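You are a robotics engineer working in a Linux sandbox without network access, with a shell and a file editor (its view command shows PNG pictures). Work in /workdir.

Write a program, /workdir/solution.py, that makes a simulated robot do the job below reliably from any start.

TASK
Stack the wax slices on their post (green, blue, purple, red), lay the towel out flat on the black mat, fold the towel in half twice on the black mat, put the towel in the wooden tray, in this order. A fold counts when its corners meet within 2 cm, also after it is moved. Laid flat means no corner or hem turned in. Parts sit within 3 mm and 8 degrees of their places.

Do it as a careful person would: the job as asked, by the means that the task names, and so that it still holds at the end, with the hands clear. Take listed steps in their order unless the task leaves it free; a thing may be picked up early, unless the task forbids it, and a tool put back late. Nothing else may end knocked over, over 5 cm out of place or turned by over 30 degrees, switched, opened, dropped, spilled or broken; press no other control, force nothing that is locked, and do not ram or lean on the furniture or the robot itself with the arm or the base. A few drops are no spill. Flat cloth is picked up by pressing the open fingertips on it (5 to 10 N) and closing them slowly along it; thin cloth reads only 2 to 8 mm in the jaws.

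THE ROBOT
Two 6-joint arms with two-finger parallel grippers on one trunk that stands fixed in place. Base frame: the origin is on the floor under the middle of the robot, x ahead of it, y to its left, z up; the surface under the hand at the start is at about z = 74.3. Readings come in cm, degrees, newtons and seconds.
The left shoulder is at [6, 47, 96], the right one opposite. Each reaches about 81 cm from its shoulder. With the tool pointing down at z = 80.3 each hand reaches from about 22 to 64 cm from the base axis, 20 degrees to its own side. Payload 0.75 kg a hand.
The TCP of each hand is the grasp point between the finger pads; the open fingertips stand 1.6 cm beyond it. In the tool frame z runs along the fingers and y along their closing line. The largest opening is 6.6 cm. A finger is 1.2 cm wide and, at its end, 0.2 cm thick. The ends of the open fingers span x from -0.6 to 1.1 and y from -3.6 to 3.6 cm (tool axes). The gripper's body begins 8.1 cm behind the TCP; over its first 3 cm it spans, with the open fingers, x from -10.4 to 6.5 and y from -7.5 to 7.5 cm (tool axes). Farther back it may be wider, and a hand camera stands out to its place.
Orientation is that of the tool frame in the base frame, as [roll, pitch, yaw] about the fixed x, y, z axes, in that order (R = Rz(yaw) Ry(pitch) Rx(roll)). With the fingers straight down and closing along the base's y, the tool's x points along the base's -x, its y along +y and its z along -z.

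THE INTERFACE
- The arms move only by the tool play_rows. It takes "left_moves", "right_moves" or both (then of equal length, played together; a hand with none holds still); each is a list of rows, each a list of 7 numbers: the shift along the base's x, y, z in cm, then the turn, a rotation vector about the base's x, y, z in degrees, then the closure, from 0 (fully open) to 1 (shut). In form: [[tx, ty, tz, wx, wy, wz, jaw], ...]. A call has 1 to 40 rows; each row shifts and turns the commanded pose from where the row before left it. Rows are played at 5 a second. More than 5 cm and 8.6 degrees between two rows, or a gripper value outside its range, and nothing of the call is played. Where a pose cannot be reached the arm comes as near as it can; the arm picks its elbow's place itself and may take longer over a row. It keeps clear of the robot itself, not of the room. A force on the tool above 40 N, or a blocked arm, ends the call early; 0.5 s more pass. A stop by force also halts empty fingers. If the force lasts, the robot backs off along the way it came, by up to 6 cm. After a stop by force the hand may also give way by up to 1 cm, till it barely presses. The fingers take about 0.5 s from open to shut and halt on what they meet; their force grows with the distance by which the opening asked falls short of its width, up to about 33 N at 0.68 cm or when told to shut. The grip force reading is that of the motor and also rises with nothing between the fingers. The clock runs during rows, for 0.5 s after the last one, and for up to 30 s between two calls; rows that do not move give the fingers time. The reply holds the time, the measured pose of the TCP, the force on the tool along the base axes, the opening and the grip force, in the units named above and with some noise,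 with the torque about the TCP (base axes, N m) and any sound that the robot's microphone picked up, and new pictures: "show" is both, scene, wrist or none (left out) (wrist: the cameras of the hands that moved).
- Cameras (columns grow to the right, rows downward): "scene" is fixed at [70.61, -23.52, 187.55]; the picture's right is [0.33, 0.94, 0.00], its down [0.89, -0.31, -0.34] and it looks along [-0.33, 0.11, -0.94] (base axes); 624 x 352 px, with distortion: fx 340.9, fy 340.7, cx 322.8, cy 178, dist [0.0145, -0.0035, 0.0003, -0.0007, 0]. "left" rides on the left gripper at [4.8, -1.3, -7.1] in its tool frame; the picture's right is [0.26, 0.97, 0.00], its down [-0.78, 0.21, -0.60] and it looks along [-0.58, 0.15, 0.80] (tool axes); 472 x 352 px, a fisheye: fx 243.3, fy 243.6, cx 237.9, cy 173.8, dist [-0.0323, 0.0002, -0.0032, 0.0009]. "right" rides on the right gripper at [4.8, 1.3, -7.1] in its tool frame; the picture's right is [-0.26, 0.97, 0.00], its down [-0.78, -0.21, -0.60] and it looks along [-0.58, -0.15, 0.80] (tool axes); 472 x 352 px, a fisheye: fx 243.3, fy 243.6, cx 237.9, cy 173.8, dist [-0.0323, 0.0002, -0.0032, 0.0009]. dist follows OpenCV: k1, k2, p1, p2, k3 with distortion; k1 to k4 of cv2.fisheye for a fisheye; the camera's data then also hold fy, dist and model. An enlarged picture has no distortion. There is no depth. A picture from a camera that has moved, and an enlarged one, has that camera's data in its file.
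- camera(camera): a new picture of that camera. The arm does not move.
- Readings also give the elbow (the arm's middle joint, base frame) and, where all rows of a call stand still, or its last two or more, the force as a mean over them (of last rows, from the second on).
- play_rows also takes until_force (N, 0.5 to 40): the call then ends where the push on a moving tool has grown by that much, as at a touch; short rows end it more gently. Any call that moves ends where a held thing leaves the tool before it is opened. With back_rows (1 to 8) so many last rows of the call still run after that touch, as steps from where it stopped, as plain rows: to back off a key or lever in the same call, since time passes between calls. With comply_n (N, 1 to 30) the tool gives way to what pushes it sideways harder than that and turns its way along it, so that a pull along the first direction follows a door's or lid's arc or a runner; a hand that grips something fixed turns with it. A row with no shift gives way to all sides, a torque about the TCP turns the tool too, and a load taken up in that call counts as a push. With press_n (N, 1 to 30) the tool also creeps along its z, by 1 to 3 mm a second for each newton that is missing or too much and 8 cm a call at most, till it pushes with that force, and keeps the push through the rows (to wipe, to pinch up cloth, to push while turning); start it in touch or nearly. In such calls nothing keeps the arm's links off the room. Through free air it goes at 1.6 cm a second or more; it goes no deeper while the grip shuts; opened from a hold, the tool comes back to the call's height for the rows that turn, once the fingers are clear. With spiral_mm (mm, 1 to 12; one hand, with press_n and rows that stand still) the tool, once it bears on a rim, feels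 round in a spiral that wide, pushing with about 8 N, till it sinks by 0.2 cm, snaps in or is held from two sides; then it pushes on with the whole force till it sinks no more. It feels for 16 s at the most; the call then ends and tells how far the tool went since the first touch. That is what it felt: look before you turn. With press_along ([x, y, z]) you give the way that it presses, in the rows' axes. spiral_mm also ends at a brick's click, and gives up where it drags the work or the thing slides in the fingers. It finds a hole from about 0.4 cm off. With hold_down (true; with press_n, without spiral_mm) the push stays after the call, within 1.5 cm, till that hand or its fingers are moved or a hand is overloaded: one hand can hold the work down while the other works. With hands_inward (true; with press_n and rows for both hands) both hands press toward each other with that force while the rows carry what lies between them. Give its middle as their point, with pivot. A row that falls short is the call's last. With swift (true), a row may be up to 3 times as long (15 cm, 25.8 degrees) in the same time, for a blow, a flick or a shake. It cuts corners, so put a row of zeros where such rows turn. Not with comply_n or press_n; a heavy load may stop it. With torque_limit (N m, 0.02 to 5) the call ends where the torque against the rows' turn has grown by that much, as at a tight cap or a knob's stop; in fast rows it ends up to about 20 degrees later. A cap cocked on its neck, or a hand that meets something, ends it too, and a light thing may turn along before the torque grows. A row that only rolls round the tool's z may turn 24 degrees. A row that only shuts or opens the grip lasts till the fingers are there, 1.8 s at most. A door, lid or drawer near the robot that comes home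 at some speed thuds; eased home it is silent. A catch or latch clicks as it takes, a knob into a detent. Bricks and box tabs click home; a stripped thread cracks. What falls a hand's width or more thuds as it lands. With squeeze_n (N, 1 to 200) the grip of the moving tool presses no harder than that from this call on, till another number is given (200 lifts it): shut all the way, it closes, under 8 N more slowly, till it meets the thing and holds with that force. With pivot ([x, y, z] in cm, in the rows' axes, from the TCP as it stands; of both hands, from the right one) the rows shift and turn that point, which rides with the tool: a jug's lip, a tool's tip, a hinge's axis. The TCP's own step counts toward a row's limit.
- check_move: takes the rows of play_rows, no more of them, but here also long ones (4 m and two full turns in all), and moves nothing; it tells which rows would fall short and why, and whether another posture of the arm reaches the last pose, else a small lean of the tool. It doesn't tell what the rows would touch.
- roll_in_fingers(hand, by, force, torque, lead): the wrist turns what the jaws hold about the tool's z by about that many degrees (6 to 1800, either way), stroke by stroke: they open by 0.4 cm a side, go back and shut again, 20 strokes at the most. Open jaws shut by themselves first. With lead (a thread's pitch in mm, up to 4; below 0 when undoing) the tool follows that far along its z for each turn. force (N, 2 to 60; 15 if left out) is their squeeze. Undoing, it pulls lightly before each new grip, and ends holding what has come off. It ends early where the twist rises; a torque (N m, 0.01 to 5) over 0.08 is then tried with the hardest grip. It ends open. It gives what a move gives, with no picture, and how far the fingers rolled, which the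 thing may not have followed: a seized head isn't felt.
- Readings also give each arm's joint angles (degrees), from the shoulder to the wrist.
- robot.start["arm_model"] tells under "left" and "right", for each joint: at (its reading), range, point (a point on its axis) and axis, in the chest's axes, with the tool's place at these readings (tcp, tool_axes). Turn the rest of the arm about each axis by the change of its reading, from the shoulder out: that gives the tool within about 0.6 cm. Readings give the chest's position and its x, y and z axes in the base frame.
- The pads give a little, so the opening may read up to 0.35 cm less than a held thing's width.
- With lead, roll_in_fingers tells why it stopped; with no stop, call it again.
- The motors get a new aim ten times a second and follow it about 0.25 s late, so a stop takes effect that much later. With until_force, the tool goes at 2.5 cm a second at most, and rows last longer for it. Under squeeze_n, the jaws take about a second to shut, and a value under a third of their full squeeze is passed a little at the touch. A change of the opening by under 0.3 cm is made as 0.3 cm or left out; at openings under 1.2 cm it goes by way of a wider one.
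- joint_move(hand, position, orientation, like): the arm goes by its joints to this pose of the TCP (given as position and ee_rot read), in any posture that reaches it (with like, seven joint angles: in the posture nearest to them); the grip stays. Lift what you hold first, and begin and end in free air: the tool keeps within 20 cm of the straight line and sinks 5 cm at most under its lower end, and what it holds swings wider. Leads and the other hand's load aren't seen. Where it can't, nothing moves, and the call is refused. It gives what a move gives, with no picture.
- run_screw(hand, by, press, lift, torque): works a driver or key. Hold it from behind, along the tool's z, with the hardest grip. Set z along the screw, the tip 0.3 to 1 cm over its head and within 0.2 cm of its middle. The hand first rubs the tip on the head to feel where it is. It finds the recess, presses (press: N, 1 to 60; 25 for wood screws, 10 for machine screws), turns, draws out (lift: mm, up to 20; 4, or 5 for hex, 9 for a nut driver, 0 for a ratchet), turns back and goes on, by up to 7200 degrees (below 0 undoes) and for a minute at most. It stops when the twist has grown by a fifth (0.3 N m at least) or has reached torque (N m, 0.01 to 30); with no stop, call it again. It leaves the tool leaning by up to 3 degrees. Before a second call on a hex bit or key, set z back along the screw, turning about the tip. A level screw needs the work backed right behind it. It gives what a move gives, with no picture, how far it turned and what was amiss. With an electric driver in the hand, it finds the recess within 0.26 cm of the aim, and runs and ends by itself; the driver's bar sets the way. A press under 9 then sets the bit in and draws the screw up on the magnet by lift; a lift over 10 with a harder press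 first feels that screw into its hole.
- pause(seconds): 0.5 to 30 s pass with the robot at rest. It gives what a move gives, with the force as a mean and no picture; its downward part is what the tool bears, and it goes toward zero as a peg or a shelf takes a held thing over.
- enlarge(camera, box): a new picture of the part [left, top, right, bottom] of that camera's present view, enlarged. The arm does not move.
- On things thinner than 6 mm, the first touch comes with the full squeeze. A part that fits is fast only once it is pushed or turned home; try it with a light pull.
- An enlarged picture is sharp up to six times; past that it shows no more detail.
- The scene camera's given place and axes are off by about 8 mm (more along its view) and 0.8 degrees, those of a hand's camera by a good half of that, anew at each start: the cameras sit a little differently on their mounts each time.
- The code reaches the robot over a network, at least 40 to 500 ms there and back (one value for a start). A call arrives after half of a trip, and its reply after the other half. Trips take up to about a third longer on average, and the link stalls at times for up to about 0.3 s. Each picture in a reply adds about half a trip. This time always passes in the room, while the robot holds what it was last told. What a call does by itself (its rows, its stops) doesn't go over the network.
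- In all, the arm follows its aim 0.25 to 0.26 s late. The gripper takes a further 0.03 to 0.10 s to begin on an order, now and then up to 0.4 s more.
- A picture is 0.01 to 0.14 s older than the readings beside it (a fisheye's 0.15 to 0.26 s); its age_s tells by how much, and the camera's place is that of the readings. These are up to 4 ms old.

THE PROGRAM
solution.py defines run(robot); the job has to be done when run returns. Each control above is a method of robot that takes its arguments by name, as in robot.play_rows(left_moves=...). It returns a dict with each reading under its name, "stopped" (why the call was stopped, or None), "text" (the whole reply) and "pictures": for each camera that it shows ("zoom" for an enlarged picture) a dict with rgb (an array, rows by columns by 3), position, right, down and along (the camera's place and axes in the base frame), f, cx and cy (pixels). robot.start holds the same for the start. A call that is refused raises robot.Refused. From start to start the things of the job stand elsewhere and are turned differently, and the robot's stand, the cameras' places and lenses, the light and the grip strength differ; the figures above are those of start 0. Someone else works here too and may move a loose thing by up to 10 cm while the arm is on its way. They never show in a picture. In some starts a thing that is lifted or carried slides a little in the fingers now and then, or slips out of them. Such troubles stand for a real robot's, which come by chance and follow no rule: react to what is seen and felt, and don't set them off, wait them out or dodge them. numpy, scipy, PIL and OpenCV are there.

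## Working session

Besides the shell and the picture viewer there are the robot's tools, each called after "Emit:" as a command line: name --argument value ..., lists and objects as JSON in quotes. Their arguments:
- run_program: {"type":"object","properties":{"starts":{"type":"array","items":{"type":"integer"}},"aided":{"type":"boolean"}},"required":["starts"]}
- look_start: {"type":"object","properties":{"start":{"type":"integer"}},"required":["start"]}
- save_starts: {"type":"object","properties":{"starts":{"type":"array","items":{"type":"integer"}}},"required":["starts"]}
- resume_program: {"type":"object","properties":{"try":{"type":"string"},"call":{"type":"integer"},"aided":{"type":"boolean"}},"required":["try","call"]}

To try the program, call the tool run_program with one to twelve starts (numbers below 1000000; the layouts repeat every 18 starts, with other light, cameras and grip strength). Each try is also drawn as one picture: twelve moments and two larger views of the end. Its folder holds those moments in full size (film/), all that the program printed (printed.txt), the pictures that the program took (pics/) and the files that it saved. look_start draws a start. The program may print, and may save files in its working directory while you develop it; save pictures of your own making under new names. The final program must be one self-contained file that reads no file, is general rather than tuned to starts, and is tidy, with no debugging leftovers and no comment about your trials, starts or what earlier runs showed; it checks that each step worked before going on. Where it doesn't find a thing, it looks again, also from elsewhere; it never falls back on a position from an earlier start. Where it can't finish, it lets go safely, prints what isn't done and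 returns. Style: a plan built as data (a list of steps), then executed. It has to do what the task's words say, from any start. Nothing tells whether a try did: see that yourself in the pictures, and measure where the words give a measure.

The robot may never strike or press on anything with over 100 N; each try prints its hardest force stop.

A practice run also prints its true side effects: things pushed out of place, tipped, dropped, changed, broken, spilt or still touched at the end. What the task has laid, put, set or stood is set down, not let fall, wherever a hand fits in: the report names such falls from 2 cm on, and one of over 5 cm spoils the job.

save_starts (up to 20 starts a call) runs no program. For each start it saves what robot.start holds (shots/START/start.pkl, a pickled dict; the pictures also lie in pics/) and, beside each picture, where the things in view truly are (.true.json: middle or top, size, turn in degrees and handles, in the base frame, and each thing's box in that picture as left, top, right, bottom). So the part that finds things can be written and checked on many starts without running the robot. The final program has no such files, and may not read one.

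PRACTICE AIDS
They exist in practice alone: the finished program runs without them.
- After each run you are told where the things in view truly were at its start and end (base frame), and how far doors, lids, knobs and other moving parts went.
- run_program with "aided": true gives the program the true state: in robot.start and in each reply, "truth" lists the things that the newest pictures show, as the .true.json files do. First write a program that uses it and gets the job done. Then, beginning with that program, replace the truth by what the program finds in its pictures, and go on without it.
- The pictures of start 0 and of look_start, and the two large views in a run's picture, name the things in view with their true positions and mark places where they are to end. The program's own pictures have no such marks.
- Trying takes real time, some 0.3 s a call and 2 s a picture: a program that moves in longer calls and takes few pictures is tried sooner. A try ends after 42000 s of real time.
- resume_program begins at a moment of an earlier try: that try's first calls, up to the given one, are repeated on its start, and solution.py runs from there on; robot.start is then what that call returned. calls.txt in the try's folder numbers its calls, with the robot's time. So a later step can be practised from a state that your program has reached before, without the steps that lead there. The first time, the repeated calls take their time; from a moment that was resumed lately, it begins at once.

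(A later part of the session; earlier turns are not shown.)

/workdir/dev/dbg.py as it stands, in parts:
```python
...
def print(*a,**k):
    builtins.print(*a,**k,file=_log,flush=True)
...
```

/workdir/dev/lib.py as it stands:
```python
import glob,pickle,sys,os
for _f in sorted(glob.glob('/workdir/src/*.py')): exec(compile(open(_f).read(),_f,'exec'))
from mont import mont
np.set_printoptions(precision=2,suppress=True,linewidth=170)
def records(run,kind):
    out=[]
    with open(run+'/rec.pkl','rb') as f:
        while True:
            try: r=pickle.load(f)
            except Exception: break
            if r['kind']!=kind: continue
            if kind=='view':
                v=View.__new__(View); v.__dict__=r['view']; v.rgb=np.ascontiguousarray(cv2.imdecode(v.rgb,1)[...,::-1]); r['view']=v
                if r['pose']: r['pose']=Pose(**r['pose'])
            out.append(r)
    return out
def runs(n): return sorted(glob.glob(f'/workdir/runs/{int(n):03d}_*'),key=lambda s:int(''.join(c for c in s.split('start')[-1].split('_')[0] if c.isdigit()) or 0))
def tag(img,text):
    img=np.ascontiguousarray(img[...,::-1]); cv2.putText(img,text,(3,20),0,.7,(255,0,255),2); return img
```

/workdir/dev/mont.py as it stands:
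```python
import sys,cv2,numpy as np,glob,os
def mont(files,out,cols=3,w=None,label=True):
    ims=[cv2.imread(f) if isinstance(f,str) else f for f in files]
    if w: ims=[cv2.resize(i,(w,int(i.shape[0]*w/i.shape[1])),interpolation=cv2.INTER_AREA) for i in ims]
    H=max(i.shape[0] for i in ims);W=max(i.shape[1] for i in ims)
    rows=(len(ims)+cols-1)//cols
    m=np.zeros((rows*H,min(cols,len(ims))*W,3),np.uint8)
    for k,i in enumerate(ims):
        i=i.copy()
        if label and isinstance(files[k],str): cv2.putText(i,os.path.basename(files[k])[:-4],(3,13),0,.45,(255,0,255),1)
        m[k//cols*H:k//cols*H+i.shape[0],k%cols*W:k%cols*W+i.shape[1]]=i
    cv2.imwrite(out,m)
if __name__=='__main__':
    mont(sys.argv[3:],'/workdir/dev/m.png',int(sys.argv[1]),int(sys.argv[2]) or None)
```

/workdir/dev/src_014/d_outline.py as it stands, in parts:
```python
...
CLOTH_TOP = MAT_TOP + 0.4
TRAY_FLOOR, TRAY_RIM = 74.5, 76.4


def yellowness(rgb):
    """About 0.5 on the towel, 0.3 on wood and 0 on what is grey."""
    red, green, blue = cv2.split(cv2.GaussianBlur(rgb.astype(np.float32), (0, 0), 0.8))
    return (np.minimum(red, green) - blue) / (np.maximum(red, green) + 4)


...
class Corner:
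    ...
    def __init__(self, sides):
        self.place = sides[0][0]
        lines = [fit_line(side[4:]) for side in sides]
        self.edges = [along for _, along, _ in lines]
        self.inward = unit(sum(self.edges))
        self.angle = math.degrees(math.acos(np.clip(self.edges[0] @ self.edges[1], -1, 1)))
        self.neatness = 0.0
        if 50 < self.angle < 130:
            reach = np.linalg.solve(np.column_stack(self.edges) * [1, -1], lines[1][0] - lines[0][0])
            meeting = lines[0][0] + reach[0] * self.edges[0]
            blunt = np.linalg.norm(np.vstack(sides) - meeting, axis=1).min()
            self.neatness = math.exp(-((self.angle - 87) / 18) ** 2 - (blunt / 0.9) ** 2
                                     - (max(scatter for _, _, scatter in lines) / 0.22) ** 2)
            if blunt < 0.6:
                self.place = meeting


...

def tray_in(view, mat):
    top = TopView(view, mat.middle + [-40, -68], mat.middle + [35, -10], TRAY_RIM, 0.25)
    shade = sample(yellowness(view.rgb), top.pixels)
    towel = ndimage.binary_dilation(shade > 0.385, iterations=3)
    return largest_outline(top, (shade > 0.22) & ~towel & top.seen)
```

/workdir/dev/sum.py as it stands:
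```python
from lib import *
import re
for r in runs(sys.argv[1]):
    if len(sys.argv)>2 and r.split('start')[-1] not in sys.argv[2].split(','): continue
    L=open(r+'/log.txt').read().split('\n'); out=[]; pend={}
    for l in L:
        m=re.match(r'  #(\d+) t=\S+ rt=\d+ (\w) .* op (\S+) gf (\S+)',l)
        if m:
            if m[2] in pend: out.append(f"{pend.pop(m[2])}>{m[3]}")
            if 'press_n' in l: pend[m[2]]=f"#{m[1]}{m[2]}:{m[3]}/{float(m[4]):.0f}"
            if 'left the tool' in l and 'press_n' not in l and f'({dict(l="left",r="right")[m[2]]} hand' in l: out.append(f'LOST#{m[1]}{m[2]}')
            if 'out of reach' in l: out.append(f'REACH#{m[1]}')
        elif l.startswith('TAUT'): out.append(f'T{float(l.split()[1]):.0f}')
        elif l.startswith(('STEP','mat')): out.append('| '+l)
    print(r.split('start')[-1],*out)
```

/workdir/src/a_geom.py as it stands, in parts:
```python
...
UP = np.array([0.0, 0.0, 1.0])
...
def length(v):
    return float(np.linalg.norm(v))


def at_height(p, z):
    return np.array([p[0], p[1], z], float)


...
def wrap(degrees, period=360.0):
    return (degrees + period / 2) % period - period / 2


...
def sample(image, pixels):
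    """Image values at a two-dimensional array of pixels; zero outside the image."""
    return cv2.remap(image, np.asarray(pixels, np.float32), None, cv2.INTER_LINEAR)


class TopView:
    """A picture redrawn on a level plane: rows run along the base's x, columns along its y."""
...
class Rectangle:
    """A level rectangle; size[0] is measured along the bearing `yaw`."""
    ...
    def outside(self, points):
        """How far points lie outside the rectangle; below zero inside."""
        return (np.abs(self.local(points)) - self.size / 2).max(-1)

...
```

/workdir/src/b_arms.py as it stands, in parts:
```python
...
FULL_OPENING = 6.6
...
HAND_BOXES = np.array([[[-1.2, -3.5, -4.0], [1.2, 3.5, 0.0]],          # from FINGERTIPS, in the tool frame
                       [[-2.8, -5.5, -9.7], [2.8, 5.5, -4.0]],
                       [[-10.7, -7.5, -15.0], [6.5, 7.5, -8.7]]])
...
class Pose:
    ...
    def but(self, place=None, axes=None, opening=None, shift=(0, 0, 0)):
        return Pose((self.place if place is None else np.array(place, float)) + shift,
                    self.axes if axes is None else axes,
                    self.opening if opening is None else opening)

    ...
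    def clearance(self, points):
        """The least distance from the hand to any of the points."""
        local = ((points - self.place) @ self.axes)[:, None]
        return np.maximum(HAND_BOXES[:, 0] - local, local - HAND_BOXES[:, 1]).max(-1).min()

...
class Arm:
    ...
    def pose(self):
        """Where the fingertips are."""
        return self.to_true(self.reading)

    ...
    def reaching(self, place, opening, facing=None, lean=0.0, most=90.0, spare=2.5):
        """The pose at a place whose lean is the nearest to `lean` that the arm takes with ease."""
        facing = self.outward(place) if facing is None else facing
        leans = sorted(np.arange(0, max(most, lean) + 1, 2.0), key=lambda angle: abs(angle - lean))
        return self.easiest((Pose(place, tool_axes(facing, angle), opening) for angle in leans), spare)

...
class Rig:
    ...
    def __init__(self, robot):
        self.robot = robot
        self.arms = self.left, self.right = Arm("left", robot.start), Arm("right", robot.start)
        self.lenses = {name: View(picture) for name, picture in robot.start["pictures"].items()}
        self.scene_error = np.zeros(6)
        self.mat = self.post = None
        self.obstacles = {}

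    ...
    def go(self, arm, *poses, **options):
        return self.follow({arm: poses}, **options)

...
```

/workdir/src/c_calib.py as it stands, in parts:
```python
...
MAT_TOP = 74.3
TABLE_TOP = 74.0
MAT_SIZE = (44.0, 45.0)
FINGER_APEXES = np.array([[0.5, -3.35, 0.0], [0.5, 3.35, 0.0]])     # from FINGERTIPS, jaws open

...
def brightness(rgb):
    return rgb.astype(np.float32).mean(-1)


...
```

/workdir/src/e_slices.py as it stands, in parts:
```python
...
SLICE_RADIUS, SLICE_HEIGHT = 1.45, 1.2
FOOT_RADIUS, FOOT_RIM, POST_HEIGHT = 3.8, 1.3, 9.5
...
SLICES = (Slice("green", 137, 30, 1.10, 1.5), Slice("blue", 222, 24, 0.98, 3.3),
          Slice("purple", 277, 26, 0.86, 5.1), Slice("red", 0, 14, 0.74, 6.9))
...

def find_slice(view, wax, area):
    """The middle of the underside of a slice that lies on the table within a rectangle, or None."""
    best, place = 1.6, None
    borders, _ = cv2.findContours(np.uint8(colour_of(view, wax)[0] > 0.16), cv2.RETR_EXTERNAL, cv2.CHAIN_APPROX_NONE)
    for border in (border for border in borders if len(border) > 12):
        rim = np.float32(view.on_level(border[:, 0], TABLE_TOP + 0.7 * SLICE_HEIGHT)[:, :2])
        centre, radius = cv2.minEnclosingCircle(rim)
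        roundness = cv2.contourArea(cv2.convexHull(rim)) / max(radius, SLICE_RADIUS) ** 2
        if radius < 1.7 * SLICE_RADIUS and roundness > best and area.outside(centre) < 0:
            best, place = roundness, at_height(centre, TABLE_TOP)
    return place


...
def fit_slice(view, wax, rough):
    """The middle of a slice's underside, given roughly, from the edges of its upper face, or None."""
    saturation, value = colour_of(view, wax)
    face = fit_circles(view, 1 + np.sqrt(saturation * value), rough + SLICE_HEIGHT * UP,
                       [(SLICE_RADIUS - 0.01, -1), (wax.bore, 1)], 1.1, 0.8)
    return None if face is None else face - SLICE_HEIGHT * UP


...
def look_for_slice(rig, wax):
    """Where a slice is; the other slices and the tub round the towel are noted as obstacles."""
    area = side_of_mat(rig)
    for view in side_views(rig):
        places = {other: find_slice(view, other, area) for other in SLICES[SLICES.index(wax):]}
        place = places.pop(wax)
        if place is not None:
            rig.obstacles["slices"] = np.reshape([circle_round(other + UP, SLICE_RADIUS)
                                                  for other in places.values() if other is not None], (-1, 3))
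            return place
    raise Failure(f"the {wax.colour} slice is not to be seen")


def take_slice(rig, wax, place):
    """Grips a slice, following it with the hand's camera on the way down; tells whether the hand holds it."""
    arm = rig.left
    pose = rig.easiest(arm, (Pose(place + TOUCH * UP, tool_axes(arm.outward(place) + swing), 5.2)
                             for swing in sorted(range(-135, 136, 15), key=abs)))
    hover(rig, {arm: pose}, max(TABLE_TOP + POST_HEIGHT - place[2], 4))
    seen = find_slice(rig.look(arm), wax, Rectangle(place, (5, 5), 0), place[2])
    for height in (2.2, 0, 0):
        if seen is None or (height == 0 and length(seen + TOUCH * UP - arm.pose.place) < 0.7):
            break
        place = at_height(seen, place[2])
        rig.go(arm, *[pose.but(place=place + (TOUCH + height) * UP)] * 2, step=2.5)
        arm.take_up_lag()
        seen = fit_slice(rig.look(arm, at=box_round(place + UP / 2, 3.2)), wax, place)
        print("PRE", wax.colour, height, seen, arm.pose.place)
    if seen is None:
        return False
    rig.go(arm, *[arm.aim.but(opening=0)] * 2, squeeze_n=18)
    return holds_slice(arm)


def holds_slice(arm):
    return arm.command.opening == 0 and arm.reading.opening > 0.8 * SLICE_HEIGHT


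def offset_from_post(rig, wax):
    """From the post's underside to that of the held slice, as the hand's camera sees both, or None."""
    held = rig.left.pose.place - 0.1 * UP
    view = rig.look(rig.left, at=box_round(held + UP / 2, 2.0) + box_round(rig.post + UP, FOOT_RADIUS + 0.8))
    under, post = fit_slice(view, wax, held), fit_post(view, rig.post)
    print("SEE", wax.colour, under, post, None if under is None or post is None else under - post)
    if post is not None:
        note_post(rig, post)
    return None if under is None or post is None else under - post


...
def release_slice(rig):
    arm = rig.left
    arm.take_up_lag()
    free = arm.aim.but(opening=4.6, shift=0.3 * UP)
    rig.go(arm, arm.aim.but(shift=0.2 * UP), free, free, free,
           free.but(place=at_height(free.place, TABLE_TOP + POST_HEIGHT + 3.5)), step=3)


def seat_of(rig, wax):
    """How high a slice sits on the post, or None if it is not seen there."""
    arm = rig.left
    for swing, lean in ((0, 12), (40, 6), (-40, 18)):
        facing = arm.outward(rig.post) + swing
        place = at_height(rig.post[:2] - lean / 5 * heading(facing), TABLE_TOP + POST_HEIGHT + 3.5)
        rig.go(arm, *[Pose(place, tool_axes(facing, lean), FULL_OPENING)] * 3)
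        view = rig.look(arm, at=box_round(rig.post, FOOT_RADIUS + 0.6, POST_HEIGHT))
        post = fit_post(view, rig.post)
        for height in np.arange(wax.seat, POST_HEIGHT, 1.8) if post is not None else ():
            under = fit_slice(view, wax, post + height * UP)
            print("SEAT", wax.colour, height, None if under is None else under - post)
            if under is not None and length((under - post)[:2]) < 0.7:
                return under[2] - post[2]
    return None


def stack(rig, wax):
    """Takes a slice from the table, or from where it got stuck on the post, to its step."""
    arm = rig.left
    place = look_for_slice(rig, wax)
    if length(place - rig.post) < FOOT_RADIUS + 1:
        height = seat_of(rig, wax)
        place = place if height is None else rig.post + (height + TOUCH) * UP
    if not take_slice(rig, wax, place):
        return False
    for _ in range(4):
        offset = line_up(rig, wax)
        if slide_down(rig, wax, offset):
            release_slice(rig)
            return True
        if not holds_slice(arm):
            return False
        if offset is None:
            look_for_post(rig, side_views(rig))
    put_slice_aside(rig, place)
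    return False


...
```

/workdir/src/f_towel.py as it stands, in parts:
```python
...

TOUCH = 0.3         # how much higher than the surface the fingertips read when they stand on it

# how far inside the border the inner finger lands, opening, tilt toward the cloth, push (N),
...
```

```bash
cd /workdir; python3 - <<'EOF'
s=open('src/e_slices.py').read()
s=s.replace('''def find_slice(view, wax, area):
    """The middle of the underside of a slice that lies on the table within a rectangle, or None."""''','''def find_slice(view, wax, area, level=TABLE_TOP):
    """The middle of the underside of a slice that lies at a level within a rectangle, or None."""''')
s=s.replace("TABLE_TOP + 0.7 * SLICE_HEIGHT","level + 0.7 * SLICE_HEIGHT").replace("roundness, at_height(centre, TABLE_TOP)","roundness, at_height(centre, level)")
s=s.replace('''def seat_of(''','''def put_slice_aside(rig):
    """Sets a slice that is still held down on the mat."""
    arm = rig.left
    if holds_slice(arm):
        spot = arm.reaching(at_height(rig.mat.middle + [-15, 16], MAT_TOP + TOUCH), 0)
        high = TABLE_TOP + POST_HEIGHT + 4
        hover_poses = [pose.but(place=at_height(pose.place, high)) for pose in (arm.aim, spot)]
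        rig.go(arm, *hover_poses, spot.but(shift=2 * UP), spot, spot, step=2.5)
        release_slice(rig)


def seat_of(''').replace("put_slice_aside(rig, place)","put_slice_aside(rig)")
s=s.replace("the other slices and the tub round the towel are noted","the other slices are noted")
open('src/e_slices.py','w').write(s)
f=open('src/f_towel.py').read()
l="TOUCH = 0.3         # how much higher than the surface the fingertips read when they stand on it\n"
f=f.replace(l+"\n",""); open('src/f_towel.py','w').write(f)
c=open('src/c_calib.py').read(); c=c.replace("MAT_SIZE = (44.0, 45.0)\n","MAT_SIZE = (44.0, 45.0)\n"+l); open('src/c_calib.py','w').write(c)
b=open('src/b_arms.py').read(); b=b.replace(".max(-1).min()",".max(-1).min(initial=math.inf)"); open('src/b_arms.py','w').write(b)
EOF
cd dev; cat > t_pre.py <<'EOF'
from lib import *
import re
for r in runs(14):
    V={x['n']:x for x in records(r,'view')}; out=[]; k=0
    for l in open(r+'/log.txt').read().split('\n'):
        if m:=re.search(r' view (\d+)',l): n=int(m[1])
        if l.startswith('STEP'): w=[w for w in SLICES if w.colour==l.split()[1]][0]
        if l.startswith('PRE') or l.startswith('SEE high'):
            x=V[n]; p=x['pose']
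            t=min((np.array(o['centre']) for o in x['truth']['rings']),key=lambda c:length(c-p.place))-.6*UP
            s=fit_slice(x['view'],w,t)
            if s is None: out.append('None'); continue
            out.append(f"{l.split()[1]}:fit{s[2]-p.place[2]:.2f}/true{t[2]-p.place[2]:.2f}"+(f"/x{((s-p.place)@p.axes)[0]:.2f}" if l.split()[1]=='0' else ''))
    print(r[-7:],*out[:6])
EOF
python3 -W ignore t_pre.py
```

```text
_start0 2.2:fit-2.60/true-2.61 0:fit-0.28/true-0.30/x0.13 high:fit-0.23/true-0.22 2.2:fit-2.39/true-2.41 0:fit-0.19/true-0.20/x-0.07 high:fit-0.16/true-0.18
_start1 2.2:fit-2.61/true-2.73 0:fit-0.23/true-0.28/x-0.61 high:fit-0.26/true-0.28 2.2:fit-2.38/true-2.39 0:fit-0.28/true-0.25/x-0.63 high:fit-0.18/true-0.30
_start2 2.2:fit-2.42/true-2.41 0:fit-0.30/true-0.24/x-0.60 high:fit-0.31/true-0.25 2.2:fit-2.42/true-2.41 0:fit-0.28/true-0.21/x-0.75 high:fit-0.20/true-0.25
_start3 2.2:fit-2.59/true-2.48 0:fit-0.26/true-0.22/x-0.40 high:fit-0.27/true-0.16 2.2:fit-2.63/true-2.52 0:fit-0.34/true-0.23/x-0.16 high:fit-0.23/true-0.18
_start6 2.2:fit-2.53/true-2.56 0:fit-0.28/true-0.26/x-0.23 high:fit-0.28/true-0.19 2.2:fit-2.55/true-2.55 0:fit-0.24/true-0.24/x-0.14 high:fit-0.20/true-0.23
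_start7 2.2:fit-2.62/true-2.46 0:fit-0.51/true-0.37/x0.23 high:fit-0.44/true-0.35 2.2:fit-2.48/true-2.36 0:fit-0.48/true-0.38/x0.13 high:fit-0.31/true-0.33
_start8 2.2:fit-2.32/true-2.27 0:fit-0.44/true-0.37/x-0.37 high:fit-0.45/true-0.34 2.2:fit-2.38/true-2.42 0:fit-0.24/true-0.31/x-0.74 high:fit-0.19/true-0.24
start10 None None None None None 2.2:fit-2.13/true-2.36
start13 2.2:fit-2.48/true-2.53 0:fit-0.20/true-0.23/x-0.21 high:fit-0.26/true-0.22 2.2:fit-2.44/true-2.54 0:fit-0.24/true-0.28/x-0.50 high:fit-0.20/true-0.24
start17 2.2:fit-2.54/true-2.58 0:fit-0.27/true-0.29/x-0.63 high:fit-0.26/true-0.26 2.2:fit-2.73/true-2.79 0:fit-0.22/true-0.24/x-0.00 high:fit-0.20/true-0.27
```

```bash
cd /workdir; python3 - <<'EOF'
s=open('src/e_slices.py').read()
s=s.replace('''    for height in (2.2, 0, 0):
        if seen is None or (height == 0 and length(seen + TOUCH * UP - arm.pose.place) < 0.7):
            break
''','''    for height in (2.4, 1.0, 0):
        if seen is None:
            break
''').replace("held = rig.left.pose.place - 0.1 * UP","held = rig.left.pose.place - TOUCH * UP")
open('src/e_slices.py','w').write(s)
EOF
cd dev; cat > t_insp.py <<'EOF'
from lib import *
# collect the inspection views
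import re
D=[]
for b in (11,12,13):
  for r in runs(b):
    try: V={x['n']:x for x in records(r,'view')}
    except Exception: continue
    step=None; abcd=None
    for l in open(r+'/log.txt').read().split('\n'):
        if l.startswith('ABCD'): abcd=list(map(int,l.split()[1:]))
        if l.startswith('OFFSETS'): step=l.split()[1]; print(r[-11:],l)
        if (m:=re.search(r' view (\d+)',l)) and int(m[1]) in V and V[int(m[1])].get('by',[''])[0]=='inspect':
            x=V[int(m[1])]; D.append(dict(run=r.split('/')[-1],n=x['n'],step=step,arm=x['arm'],view=x['view'].__dict__,c=np.array(x['truth']['towel']['own_corners'])[abcd]))
pickle.dump(D,open('insp.pkl','wb')); print(len(D))
EOF
python3 -W ignore t_insp.py | grep -E "013|^[0-9]+$"
```

```text
/013_start0 OFFSETS first_fold B-A [ 1.2 -0.8  0.4] C-D [0.1 1.3 0.1] D-A [  0.4 -36.    0.5] max 36.0
/013_start0 OFFSETS second_fold B-A [ 1.6 -0.5  0.2] C-D [ 0.4  1.1 -0.4] D-A [ 0.9 -1.9  1.2] max 2.1
/013_start0 OFFSETS put_in_tray B-A [ 1.9 -0.6  0.3] C-D [ 1.1  1.  -0.1] D-A [ 0.  -2.6  1. ] max 2.8
/013_start1 OFFSETS first_fold B-A [ 0.8 -0.3  0.7] C-D [0.1 1.3 0.6] D-A [  2.2 -36.    0. ] max 36.1
/013_start1 OFFSETS second_fold B-A [ 1.2 -0.6  0.7] C-D [ 0.7  1.1 -0.6] D-A [ 0.2 -2.2  1.8] max 2.2
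/013_start1 OFFSETS put_in_tray B-A [ 1.2 -0.8  0.7] C-D [ 1.5  1.5 -0.4] D-A [-0.9 -3.1  1.6] max 3.2
/013_start2 OFFSETS first_fold B-A [ 1.9 -0.2  0.8] C-D [0.6 1.9 0.8] D-A [  1.4 -35.8   0. ] max 35.8
/013_start2 OFFSETS second_fold B-A [2.  0.1 0.6] C-D [ 0.1  0.2 -0.8] D-A [ 1.2 -1.   2.3] max 2.0
/013_start2 OFFSETS put_in_tray B-A [2.6 0.5 0.4] C-D [ 1.9  0.3 -0.5] D-A [-0.6 -1.2  1.7] max 3.6
/013_start4 OFFSETS first_fold B-A [ 0.  -0.8  0.6] C-D [0.2 0.9 0.1] D-A [  2.  -35.8   0.6] max 35.9
/013_start4 OFFSETS second_fold B-A [ 0.3 -0.8  0.6] C-D [ 0.6  1.5 -0.6] D-A [ 0.3 -2.4  1.8] max 2.4
/013_start4 OFFSETS put_in_tray B-A [ 0.7 -0.5  0.6] C-D [ 1.2  2.2 -0.2] D-A [-0.3 -3.7  1.4] max 3.7
/013_start6 OFFSETS first_fold B-A [3.  0.1 0.7] C-D [0.5 1.9 0.8] D-A [ -0.2 -36.    0. ] max 36.2
/013_start6 OFFSETS second_fold B-A [3.4 0.4 0.5] C-D [ 0.5 -0.4 -0.7] D-A [ 1.1 -1.2  1.3] max 3.4
/013_start6 OFFSETS put_in_tray B-A [3.6 0.5 0.6] C-D [ 1.   0.1 -0.6] D-A [ 0.9 -1.7  1.2] max 3.6
/013_start8 OFFSETS first_fold B-A [ 0.8 -0.6  1.2] C-D [-1.4  0.5  0.3] D-A [  2.1 -36.1   0.1] max 36.2
/013_start8 OFFSETS second_fold B-A [ 0.6 -1.   0.9] C-D [-0.8  1.6 -0.8] D-A [ 1.9 -2.   1.9] max 2.8
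/013_start8 OFFSETS put_in_tray B-A [ 0.8 -0.9  1.1] C-D [ 0.2  2.6 -0.8] D-A [ 1.7 -2.7  1.8] max 3.2
/013_start9 OFFSETS first_fold B-A [-1.3  0.4  0.1] C-D [-1.8  2.   1.5] D-A [ -0.6 -35.9  -0.4] max 36.3
/013_start9 OFFSETS second_fold B-A [-1.2  0.7  0.1] C-D [-3.2 -0.7 -1.7] D-A [ 0.5 -1.2  2.7] max 3.3
/013_start9 OFFSETS put_in_tray B-A [-1.5  0.7  0. ] C-D [-2.6  1.  -0.5] D-A [-0.3 -2.5  2.6] max 3.4
013_start11 OFFSETS first_fold B-A [ 0.9 -1.   0.4] C-D [0.1 1.4 0.6] D-A [ -1.5 -35.9  -0.3] max 35.9
013_start11 OFFSETS second_fold B-A [ 1.4 -0.6  0.4] C-D [ 0.7  1.1 -0.5] D-A [-0.2 -2.1  1.8] max 2.2
013_start11 OFFSETS put_in_tray B-A [1.2 1.  0.5] C-D [-0.3  1.4 -1.6] D-A [ 1.2 -1.   3.5] max 2.0
013_start13 OFFSETS first_fold B-A [ 1.  -0.7  0.6] C-D [0.1 0.7 0.6] D-A [  1.  -36.2   0. ] max 36.2
013_start13 OFFSETS second_fold B-A [ 1.2 -1.   0.6] C-D [ 0.7  1.3 -1. ] D-A [ 0.3 -2.4  2.3] max 2.4
013_start13 OFFSETS put_in_tray B-A [ 1.1 -1.2  0.6] C-D [ 1.5  1.1 -1. ] D-A [-1.5 -3.2  2.3] max 3.5
013_start16 OFFSETS first_fold B-A [3.4 0.9 0.7] C-D [0.4 1.8 1.3] D-A [ -0.1 -35.9   0. ] max 37.0
244
```

```bash
cd /workdir; ls dev/src_011; grep -n -A22 "^def closing" dev/src_011/*towel*.py; grep -n -A18 "^def pick_from_heap" dev/src_011/*towel*.py;  grep -n -A14 "^def stretch" dev/src_011/*towel*.py; cd dev; python3 -W ignore sum.py 13 0,2,6,9; grep -h "FLAT?" ../runs/013_start{2,6,16}/log.txt | cut -c1-260
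```

```text
a_geom.py
b_arms.py
c_calib.py
e_outline.py
f_towel.py
145:def pick_from_heap(rig, attempt):
146-    """Pinches the towel where it lies bunched, near its border; returns the arm that holds it, or None."""
147-    heap = towel_in(rig.look(), (10, -70), (100, 90), 76.5, 0.4)
148-    if heap is None:
149-        raise Failure("the towel is not to be seen")
150-    arm = rig.left if heap.box.middle[1] > 0 else rig.right
151-    rig.go(arm, arm.viewing(at_height(heap.box.middle, 76.5), 36), step=4.5)
152-    rig.go(arm, arm.aim)
153-    heap = towel_in(rig.look(arm), heap.box.middle - 28, heap.box.middle + 28, 76.5, 0.2)
154-    if heap is None:
155-        return None
156-    inner = Rectangle(heap.box.middle, np.maximum(heap.box.size - 6.5 - 0.6 * attempt, 0.5), heap.box.yaw)
157-    spot = min(inner.corners, key=lambda corner: length(corner - arm.shoulder[:2]))
158-    pose = arm.reaching(at_height(spot, CLOTH_TOP), 3.8, bearing(inner.middle - spot), most=30)
159-    hover(rig, {arm: pose})
160-    touch_down(rig, {arm: pose})
161-    return arm if shut_and_lift(rig, {arm: np.zeros(3)}, press=6) else None
162-
163-
227:def stretch_and_lay(rig):
228-    """Holds the towel up between both hands, draws it taut and drags it onto the mat."""
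229-    near, span = near_edge(rig), max(hand_span(rig) - 4, 17)
230-    x = np.clip((rig.left.pose.place[0] + rig.right.pose.place[0]) / 2, near + 6, near + 18)
231-    rig.follow({arm: [arm.aim.but(shift=5 * UP), *path] for arm, path in
232-                abreast(rig, [(x, 30, span - 1, 80), (near + 3, 35, span - 1, 80), (near + 3, 35, span + 1, 80)]).items()})
233-    rig.follow(abreast(rig, [(near + 3, 35, 43, 80)]), step=0.5, until_force=6)
234-    span = hand_span(rig)
235-    print("TAUT", span)
236-    hang = TOWEL_LENGTH if span < 29.5 else TOWEL_WIDTH
237-    span, end = min(span - 0.5, 37), near + hang + 1.2
238-    rig.follow(abreast(rig, [(near - 6, hang + 3, span, 80), (near - 6, hang, span, 80), (near + 7, hang - 9, span, 75),
239-                             (end - 7, 7, span, 55), (end - 1.5, 3, span, 45)]), step=3)
240-    set_down(rig, {arm: release_pose(rig, arm, pose.place, pose.facing, heading(-arm.side * 135))
241-                   for arm, (pose,) in abreast(rig, [(end, 1.1, span, 45)]).items()})
0 | mat #27l:0.48/6>0.45 #36r:0.32/5>0.35 T40 #50l:0.35/7>0.32 #50r:0.8/17>0.38 T33 | STEP first_fold #64l:0.42/9>0.29 #64r:0.29/33>0.26 | STEP second_fold #84r:2.69/33>0.42 | STEP put_in_tray #107r:1.02/30>0.9
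2 | mat #27l:0.0/26>0.0 #37l:0.68/29>0.52 #46r:0.31/10>0.31 T21 #58l:0.29/14>0.26 T41 #72l:0.29/34>0.29 #72r:0.29/33>0.26 T34 #86l:0.29/12>0.29 #86r:0.34/11>0.31 T29 #100l:0.34/13>0.34 #100r:0.26/32>0.26 T33 | STEP first_fold #114l:0.29/29>0.26 #114r:0.34/27>0.26 | STEP second_fold #134r:0.62/15>0.44 | STEP put_in_tray #157r:0.88/33>0.86
6 | mat #27l:0.39/23>0.3 #36r:0.46/5>0.38 T42 #50l:0.34/7>0.32 #50r:0.85/18>0.36 T33 | STEP first_fold #64l:0.34/24>0.27 #64r:0.75/7>0.54 | STEP second_fold #84r:0.65/10>0.48 | STEP put_in_tray #107r:0.99/21>0.93
9 | mat #27l:1.04/30>0.99 #36r:0.31/9>0.29 LOST#38r #46r:0.23/32>0.23 T17 #58l:0.26/32>0.26 T41 #72l:0.29/32>0.29 #72r:0.29/32>0.26 T32 | STEP first_fold #86l:0.31/12>0.31 #86r:0.26/32>0.26 | STEP second_fold #106r:0.47/32>0.44 | STEP put_in_tray #129r:0.83/33>0.78
FLAT? [18.6  3.3] 0.0 43.807768720853346 [(array([71.37, 20.19]), 0.03), (array([71.87, 23.36]), 0.01), (array([53.34, 23.1 ]), 0.0)]
FLAT? [18.59  3.3 ] 0.0 44.36119691229396 [(array([71.41, 20.23]), 0.02), (array([71.82, 23.38]), 0.02), (array([53.35, 23.05]), 0.0)]
FLAT? [39.86 24.96] -89.51375842094421 466.15885698076113 [(array([ 42.04, -14.04]), 0.7), (array([ 61.82, -27.27]), 0.07), (array([ 63.83, -24.85]), 0.06), (array([62.26, 12.45]), 0.0), (array([38.24, -1.31]), 0.68)]
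FLAT? [35.91 28.23] -88.87819540500641 916.8147696245088 [(array([ 37.56, -25.37]), 0.68), (array([ 62.3 , -22.68]), 0.2), (array([61.56,  9.62]), 0.34), (array([34.2 , 10.77]), 0.62)]
FLAT? [35.55 30.24] -89.67657923698425 869.0310404433094 [(array([ 34.74, -25.89]), 0.71), (array([ 62.12, -22.62]), 0.43), (array([62. ,  6.9]), 0.0), (array([35.19, 10.17]), 0.7)]
FLAT? [36.7  28.51] -88.85614681243896 978.3541254460349 [(array([ 35.35, -25.9 ]), 0.65), (array([ 63.17, -25.48]), 0.65), (array([62.03,  9.31]), 0.24), (array([34.5 , 10.41]), 0.62)]
FLAT? [44.39 22.35] -89.99898257607128 539.1338326884484 [(array([ 33.73, -12.21]), 0.75), (array([ 56.26, -26.26]), 0.0), (array([56.49, 14.61]), 0.0), (array([53.57, 17.78]), 0.09), (array([36.12,  3.09]), 0.75)]
FLAT? [36.69 28.75] 89.71044921875 972.2596834047908 [(array([ 29.48, -25.62]), 0.79), (array([ 57.25, -24.27]), 0.72), (array([57.49,  9.63]), 0.72), (array([29.2 , 11.09]), 0.53)]
FLAT? [18.44  1.5 ] 0.0 20.567204738998043 [(array([72.18, 12.95]), 0.0), (array([67.06, 13.44]), 0.0), (array([53.75, 13.19]), 0.0)]
FLAT? [36.5 28.5] -84.42097568511963 928.5366935297567 [(array([ 33.01, -31.85]), 0.75), (array([ 59.93, -29.13]), 0.35), (array([57.11,  4.3 ]), 0.84), (array([28.72,  4.56]), 0.48)]
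FLAT? [35.7  30.14] -89.08567696809769 885.4317977347914 [(array([ 29.35, -31.91]), 0.72), (array([ 57.55, -28.96]), 0.62), (array([56.64,  1.83]), 0.01), (array([29.33,  4.18]), 0.78)]
FLAT? [36.68 28.05] -87.90168499946594 866.6730918543917 [(array([ 29.63, -30.38]), 0.8), (array([ 57.56, -27.86]), 0.47), (array([ 53.2 , -20.51]), 0.0), (array([56.66, -5.38]), 0.0), (array([55.25, -1.55]), 0.0), (array([51.08,  2.63]), 0.0), (array([30.85, 
FLAT? [35.57 30.1 ] -89.10828769207001 905.7972959977235 [(array([ 29.45, -31.55]), 0.65), (array([ 57.49, -29.28]), 0.69), (array([54.18, -4.44]), 0.0), (array([56.63,  2.13]), 0.18), (array([29.26,  4.37]), 0.81)]
FLAT? [35.99 29.12] -87.6029269695282 885.4429358742495 [(array([ 29.98, -31.43]), 0.8), (array([ 58.13, -28.62]), 0.67), (array([56.51,  2.78]), 0.65), (array([28.68,  4.71]), 0.63)]
FLAT? [35.55 29.89] -89.39246660470963 903.0673645002482 [(array([ 29.17, -31.44]), 0.79), (array([ 57.15, -29.32]), 0.69), (array([53.88, -4.53]), 0.0), (array([56.5 ,  1.93]), 0.27), (array([29.22,  4.42]), 0.71)]
FLAT? [36.5  28.14] -86.66149091720581 858.4281361280247 [(array([ 28.88, -30.8 ]), 0.74), (array([ 56.64, -27.59]), 0.33), (array([ 53.16, -22.36]), 0.0), (array([55.51, -6.57]), 0.0), (array([54.78, -2.17]), 0.0), (array([29.22,  5.53]), 0.47)]
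FLAT? [35.56 30.26] -89.08907699584961 895.0136174630791 [(array([ 29.25, -31.23]), 0.71), (array([ 57.43, -28.82]), 0.55), (array([54.43, -3.97]), 0.0), (array([56.44,  1.9 ]), 0.31), (array([28.98,  4.7 ]), 0.71)]
FLAT? [36.62 27.94] -83.4821138381958 857.9993289805025 [(array([ 30.23, -31.29]), 0.82), (array([ 58.29, -28.64]), 0.64), (array([55.21, -6.42]), 0.0), (array([54.56, -2.12]), 0.0), (array([28.98,  4.78]), 0.6)]
FLAT? [35.68 30.04] -89.74874687194824 897.008129054221 [(array([ 29.13, -31.04]), 0.77), (array([ 57.24, -28.89]), 0.63), (array([55.05, -4.06]), 0.0), (array([56.76,  2.24]), 0.32), (array([29.7 ,  4.96]), 0.69)]
FLAT? [36.07 29.06] -88.194584608078 909.9791088459153 [(array([ 30.15, -31.19]), 0.68), (array([ 58.1 , -29.01]), 0.61), (array([56.86,  3.04]), 0.54), (array([29.01,  4.95]), 0.62)]
FLAT? [35.54 30.03] -89.38715666532516 891.9554501853768 [(array([ 28.98, -31.5 ]), 0.71), (array([ 57.26, -28.8 ]), 0.61), (array([53.9 , -5.04]), 0.0), (array([56.33,  2.26]), 0.21), (array([29.39,  4.32]), 0.71)]
FLAT? [36.1  29.02] -88.17311179637909 909.3045775499456 [(array([ 29.86, -31.44]), 0.73), (array([ 58.05, -29.18]), 0.57), (array([56.55,  2.63]), 0.64), (array([28.88,  4.62]), 0.72)]
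FLAT? [36.   29.92] 89.72972106933594 954.4151248598612 [(array([ 29.08, -31.61]), 0.8), (array([ 57.24, -30.39]), 0.76), (array([57.1 ,  3.46]), 0.27), (array([29.5 ,  4.74]), 0.69)]
```

```bash
cd /workdir; grep -n -A18 "^def shut_and_lift" dev/src_011/*towel*.py; cd dev; python3 -W ignore sum.py 13 16,3,7; grep -B3 TAUT ../runs/013_start16/log.txt | cut -c1-250 | sed -n 6,22p; cat lays.py
```

```text
75:def shut_and_lift(rig, slides, press=5):
76-    """Shuts the fingers on the cloth while each hand slides as given; tells whether all hold it when lifted."""
77-    paths = {arm: [arm.aim] * 2 + [arm.aim.but(opening=0, shift=part * slide) for part in (0.3, 0.6, 0.85, 1, 1)]
78-             for arm, slide in slides.items()}
79-    rig.follow(paths, press_n=press, press_along=[0, 0, -1], squeeze_n=30)
80-    rig.follow({arm: [arm.aim.but(shift=4.5 * UP)] for arm in slides}, step=1.5)
81-    for arm in slides:
82-        arm.take_up_lag()
83-    return all(holds_cloth(arm) for arm in slides)
84-
85-
86-def pick(rig, *pinches):
87-    """Makes the pinches, and notes in each where it holds the cloth; tells whether all hold."""
88-    hover(rig, {pinch.arm: pinch.pose for pinch in pinches})
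89-    if not all(pinch.correct(rig.look(pinch.arm)) for pinch in pinches):
90-        return False
91-    touch_down(rig, {pinch.arm: pinch.pose for pinch in pinches})
92-    slides = {}
93-    for pinch in pinches:
3 | mat #27l:1.0/30>0.97 #36r:0.42/30>0.42 T17 #48l:0.38/6>0.35 LOST#51l T42 #60l:0.45/6>0.35 T40 LOST#64l #73l:0.0/23>0.0 #79l:0.4/30>0.38 T25 #91r:0.4/6>0.33 T42 #106r:2.02/3>0.4 #115l:0.28/30>0.25 T40 #129l:0.35/6>0.35 #129r:0.97/27>0.55 T42 REACH#141 REACH#141 REACH#142 REACH#142 REACH#143 REACH#143 REACH#144 REACH#144 REACH#145 REACH#145 REACH#146 REACH#146 #147l:0.72/8>0.28 #147r:0.3/6>0.3 REACH#149 REACH#149 T34 #162l:0.35/10>0.33 #162r:0.38/7>0.33 T29 #176l:0.35/10>0.35 #176r:0.38/6>0.33 T30 #190l:0.4/6>0.35 #190r:0.35/9>0.3 T29 #204l:0.42/10>0.4 #204r:0.35/6>0.33 T30 #218l:0.38/8>0.35 #218r:0.35/10>0.3 T29 #232l:0.4/10>0.4 #232r:0.3/8>0.3 T29 #246l:0.35/9>0.33 #246r:0.35/9>0.3 T29 #260l:0.4/12>0.38 #260r:0.33/7>0.3 T29 #274l:0.4/10>0.33 #274r:0.35/10>0.3 T29
7 | mat #27l:1.05/31>1.0 #36r:0.54/7>0.49 T17 #48l:0.3/10>0.27 T40 #62l:0.35/4>0.32 #62r:0.43/10>0.32 REACH#64 REACH#64 T34 #77l:0.35/9>0.35 #77r:0.46/6>0.38 T29 #91l:0.32/8>0.3 #91r:0.35/33>0.35 T29 #105l:0.38/9>0.38 #105r:0.46/6>0.38 T29 #119l:0.24/32>0.24 #119r:0.3/33>0.3 T29 #133l:0.38/6>0.38 #133r:0.38/10>0.32 T29 #147l:0.32/9>0.3 #147r:0.49/7>0.43 T29 #161l:0.35/11>0.35 #161r:0.38/8>0.32 T29 #175l:0.35/9>0.3 #175r:0.38/12>0.35 T29 #189l:0.38/8>0.38 #189r:0.38/9>0.3 T29 #203l:0.35/5>0.35 #203r:0.38/12>0.35 T29 #217l:0.38/11>0.38 #217r:0.35/9>0.3 T30 #231l:0.32/5>0.32 #231r:0.38/11>0.38 T30 #245l:0.38/8>0.38 #245r:0.43/7>0.35 T29 #259l:0.24/33>0.24 #259r:0.3/33>0.3 T30 #273l:0.35/11>0.35 #273r:0.41/9>0.32
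16 | mat #27l:0.7/13>0.63 #36r:0.49/10>0.41 T20 #48l:0.32/9>0.31 T23 #60r:0.39/9>0.32 T35 #74l:0.24/33>0.24 #74r:0.34/12>0.32 T30 #88l:0.26/33>0.26 #88r:0.27/33>0.26 T29 #102l:0.32/7>0.31 #102r:0.49/6>0.26 T31 #116l:0.39/7>0.36 #116r:0.44/10>0.34 T29 #130l:0.27/13>0.27 #130r:0.32/7>0.32 T30 #144l:0.37/8>0.37 #144r:0.42/8>0.36 T29 #158l:0.36/9>0.32 #158r:0.26/33>0.26 T29 #172l:0.26/33>0.26 #172r:0.24/32>0.26 T29 #186l:0.37/9>0.34 #186r:0.37/11>0.37 T30 #200l:0.32/7>0.32 #200r:0.44/9>0.32 T30 #214l:0.36/8>0.32 #214r:0.42/8>0.41 T30 #228l:0.31/11>0.31 #228r:0.26/33>0.26 T30 #242l:0.36/9>0.32 #242r:0.41/13>0.37 T32 | STEP first_fold #256l:0.27/12>0.26 #256r:0.31/33>0.27 | STEP second_fold #276r:0.77/21>0.66 #288r:0.87/22>0.87 #300r:0.73/27>0.71
  #50 t=98.9 rt=611 r n=14 at [ 31.7  -24.89 109.22] f=80 l=20 err [ 0.16  0.41 -0.08 -0.17  0.39 -0.07] F [4.8 4.5 3.5] op 0.39 gf 32.8  
  #51 t=100.0 rt=618 l n=19 at [ 32.31  -1.99 111.24] f=-80 l=22 err [  0.96 -10.21   1.84  -1.32  -0.77   0.44] F [-6.2 12.  -8.4] op 0.31 gf 7.8 {'until_force': 6} ["stopped in row 3 (left hand): the force on the tool changed by as much as was aske
  #51 t=100.0 rt=618 r n=19 at [ 31.52 -25.24 109.18] f=80 l=20 err [-0.15  9.84 -0.04  0.6  -0.22  0.19] F [-2.4 -2.2 -1.7] op 0.39 gf 32.8 {'until_force': 6} ["stopped in row 3 (left hand): the force on the tool changed by as much as was asked; the
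TAUT 23.357061267383294
--
  #62 t=126.2 rt=788 r n=25 at [ 32.29 -26.25 110.08] f=81 l=19 err [ 0.75  0.87  0.73 -1.16  3.03  0.38] F [5.1 4.2 3.2] op 0.31 gf 5.0  
  #63 t=129.3 rt=808 l n=16 at [ 30.3    4.28 108.92] f=-82 l=21 err [-1.17 -3.97 -0.4  -0.56  0.32 -1.55] F [-4.8  6.4 -4.7] op 0.29 gf 8.3 {'until_force': 6} ["stopped in row 13 (right hand): the force on the tool changed by as much as was asked; t
  #63 t=129.3 rt=808 r n=16 at [ 31.86 -30.36 110.35] f=82 l=20 err [0.3  4.56 1.02 0.46 3.17 2.3 ] F [-2.   0.5 -1.7] op 0.31 gf 6.0 {'until_force': 6} ["stopped in row 13 (right hand): the force on the tool changed by as much as was asked; the comm
TAUT 34.703952142761345
--
  #76 t=158.9 rt=946 r n=15 at [ 32.25 -27.51 109.1 ] f=79 l=17 err [ 0.71  0.5  -0.18 -2.48  0.36 -0.85] F [-0.6  1.  -4.2] op 0.27 gf 10.2  
  #77 t=160.4 rt=956 l n=14 at [ 32.1    1.26 109.72] f=-79 l=19 err [ 0.68 -6.96  0.36  1.48 -1.62  0.63] F [-5.6  9.9 -6.4] op 0.24 gf 33.0 {'until_force': 6} ["stopped in row 4 (right hand): the force on the tool changed by as much as was asked; t
  #77 t=160.4 rt=956 r n=14 at [ 32.38 -28.5  109.73] f=79 l=18 err [ 0.78  6.51  0.52 -1.36 -0.93 -0.65] F [ 0.1 -0.8  0.3] op 0.27 gf 9.5 {'until_force': 6} ["stopped in row 4 (right hand): the force on the tool changed by as much as was asked; the
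TAUT 29.75981979537089
--
  #90 t=189.8 rt=1102 r n=13 at [ 32.03 -27.15 109.21] f=80 l=18 err [ 0.48  0.63 -0.07 -1.91  0.25 -0.35] F [ 0.   0.  -3.9] op 0.24 gf 33.0  
  #91 t=191.1 rt=1110 l n=15 at [ 32.01   0.9  109.53] f=-79 l=19 err [ 0.6  -7.32  0.17  1.65 -1.48  0.6 ] F [-5.6  9.3 -5.9] op 0.24 gf 32.8 {'until_force': 6} ["stopped in row 4 (right hand): the force on the tool changed by as much as was asked; 
from lib import *
F=[]
for r in runs(sys.argv[1]):
    V=[v for v in records(r,'view') if v['by'][:2]==['look_at_mat','lay_flat']][int(sys.argv[2]):]
    for v in V:
        m=np.array(v['truth']['black mat']['top']); t=TopView(v['view'],m-26,m+26,CLOTH_TOP,0.26)
        F.append(tag(t.rgb[::-1,::-1],f"{r.split('start')[-1]}:{v['n']} {v['truth']['towel']['lies_open']}"))
mont(F,'/workdir/dev/m.png',9)
```

```bash
cd /workdir; python3 - <<'EOF'
def sub(path, pairs):
    s=open(path).read()
    for a,b in pairs:
        if isinstance(a,tuple):
            i=s.index(a[0]); j=s.index(a[1],i) if a[1] else len(s); s=s[:i]+b+s[j:]
        else:
            assert s.count(a)==1,(a,s.count(a)); s=s.replace(a,b)
    open(path,'w').write(s)
open('dev/ed.py','w').write('''def sub(path, pairs):
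    path='/workdir/src/'+path; s=open(path).read()
    for a,b in pairs:
        if isinstance(a,tuple):
            i=s.index(a[0]); j=s.index(a[1],i) if a[1] else len(s); s=s[:i]+b+s[j:]
        else:
            assert s.count(a)==1,(a,s.count(a)); s=s.replace(a,b)
    open(path,'w').write(s)
''')
sub('src/b_arms.py',[
("""        local = ((points - self.place) @ self.axes)[:, None]
        return np.maximum(HAND_BOXES[:, 0] - local, local - HAND_BOXES[:, 1]).max(-1).min(initial=math.inf)""",
"""        local, boxes = ((points - self.place) @ self.axes)[:, None], HAND_BOXES.copy()
        boxes[0, :, 1] *= max(self.opening, 4) / FULL_OPENING
        return np.maximum(boxes[:, 0] - local, local - boxes[:, 1]).max(-1).min(initial=math.inf)"""),
("self.mat = self.post = None","self.mat = self.post = self.tray = self.towel = None")])
sub('src/d_outline.py',[
("TRAY_FLOOR, TRAY_RIM = 74.5, 76.4\n","TRAY_FLOOR, TRAY_RIM, TRAY_SIZE = 74.5, 76.4, (25.2, 21.2)\n"),
("        self.neatness = 0.0\n","        self.neatness, self.square = 0.0, False\n"),
("            if blunt < 0.6:\n","            self.square = blunt < 0.9 and abs(self.angle - 88) < 22\n            if blunt < 0.6:\n"),
(("def tray_in(",None),'''def find_tray(view, area):
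    """The rim of the tray whose middle is within a rectangle, or None; parts of it may be hidden."""
    cell = 0.3
    top = TopView(view, area.corners.min(0) - 18, area.corners.max(0) + 18, TRAY_RIM, cell)
    shade, light = sample(yellowness(view.rgb), top.pixels), brightness(top.rgb)
    wood = np.float32((shade > 0.22) & (light > 60) & ~ndimage.binary_dilation(shade > 0.385, iterations=2))
    table = np.float32((shade < 0.15) & (light > 0.75 * np.percentile(light, 90)))
    grid = np.stack(np.meshgrid(*[np.arange(-64, 65) * cell] * 2, indexing="ij"), -1)
    best, tray = 0.1, None
    for size, yaw in itertools.product((TRAY_SIZE, TRAY_SIZE[::-1]), np.arange(-45, 45, 1.5)):
        away = Rectangle((0, 0), size, yaw).outside(grid)
        inner, outer = (np.float32(band / band.sum()) for band in ((-2 < away) & (away <= 0), (0 < away) & (away < 2)))
        score = (cv2.filter2D(wood - table, -1, inner) - cv2.filter2D(wood, -1, outer)) * (area.outside(top.xy) < 0)
        if score.max() > best:
            best, tray = score.max(), Rectangle(top.xy.reshape(-1, 2)[score.argmax()], size, yaw)
    return tray
''')])
EOF
cd dev; cat > t_tray.py <<'EOF'
from lib import *
import time
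for b in (13,11):
  for r in runs(b):
    V=records(r,'view'); out=[]
    sel=[v for v in V if v.get('by',[''])[0]=='put_in_tray']
    if sel: sel+= [v for v in V if v['arm'] is None][-1:]
    for x in [V[0]]+sel:
        T=x['truth']; t=T['wooden tray']; m=np.array(T['black mat']['top'][:2]); t0=time.time()
        f=find_tray(x['view'],Rectangle(m+[-3,-38],(44,32),0)); c=np.array(t.get('top',t.get('centre')))[:2]
        out.append((x['arm'] or 's')[0]+(':None' if f is None else ':%.1f,%.1f,%.0f'%(*(f.middle-c),wrap(f.yaw-t['yaw'],90))))
    print(r[-11:],*out,'%.1fs'%(time.time()-t0))
EOF
python3 -W ignore t_tray.py
```

```text
/013_start0 s:-0.1,0.5,0 s:0.8,0.5,0 r:0.8,0.2,0 r:None r:-4.0,2.6,-1 r:0.2,0.5,0 s:0.8,0.6,0 1.0s
/013_start1 s:0.6,0.7,1 s:0.3,-0.5,-0 r:-0.3,-0.8,-0 r:None r:-4.2,-2.9,-32 r:0.0,-0.8,-0 s:0.3,-0.5,-0 1.0s
/013_start2 s:-0.9,0.6,0 s:0.0,-0.3,-1 r:-0.3,-0.6,-1 r:None r:-3.3,-1.8,-6 r:0.3,-0.6,0 s:0.0,0.2,-1 1.2s
/013_start3 s:2.0,1.2,-0 1.2s
/013_start4 s:-1.0,-0.7,-0 s:1.4,0.2,1 r:0.5,-0.1,1 r:None r:-2.5,-3.7,37 r:-1.0,-0.7,1 s:1.3,0.2,1 1.1s
/013_start6 s:-0.9,-0.2,0 s:-0.0,-0.2,0 r:-0.3,0.1,0 r:None r:-1.2,-4.1,-36 r:0.6,0.4,4 s:-0.3,0.8,0 1.1s
/013_start7 s:2.6,0.6,-1 1.0s
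/013_start8 s:0.4,-1.3,0 s:0.1,-0.1,0 r:-0.5,-0.1,0 r:None r:-3.2,-3.7,-36 r:0.4,-0.4,2 s:0.1,0.1,0 1.1s
/013_start9 s:0.8,-1.2,0 s:1.1,0.6,0 r:0.5,-0.0,0 r:None r:None r:0.8,-0.6,0 s:1.1,0.5,0 1.1s
013_start11 s:1.3,-0.1,-1 s:0.7,0.2,0 r:0.7,-0.1,0 r:None r:None r:None s:0.7,0.1,-1 1.1s
013_start13 s:-1.0,0.6,-0 s:0.2,0.3,-0 r:0.2,-0.0,-0 r:None r:-6.7,-0.3,-20 r:1.1,0.6,2 s:0.3,0.4,-0 1.1s
013_start16 s:-0.4,0.2,0 1.3s
/011_start0 s:-0.1,0.5,0 1.3s
/011_start1 s:0.6,0.7,1 1.2s
/011_start2 s:-0.9,0.6,0 1.2s
/011_start3 s:2.0,1.2,-0 1.2s
/011_start5 s:-0.2,-1.0,0 1.2s
/011_start6 s:-0.9,-0.2,0 1.2s
/011_start7 s:2.6,0.6,-1 1.2s
/011_start8 s:0.4,-1.3,0 1.2s
011_start10 s:0.9,0.1,1 1.2s
011_start11 s:1.3,-0.1,-1 1.2s
011_start14 s:-0.4,0.4,-0 1.2s
011_start16 s:-0.4,0.2,0 1.3s
```

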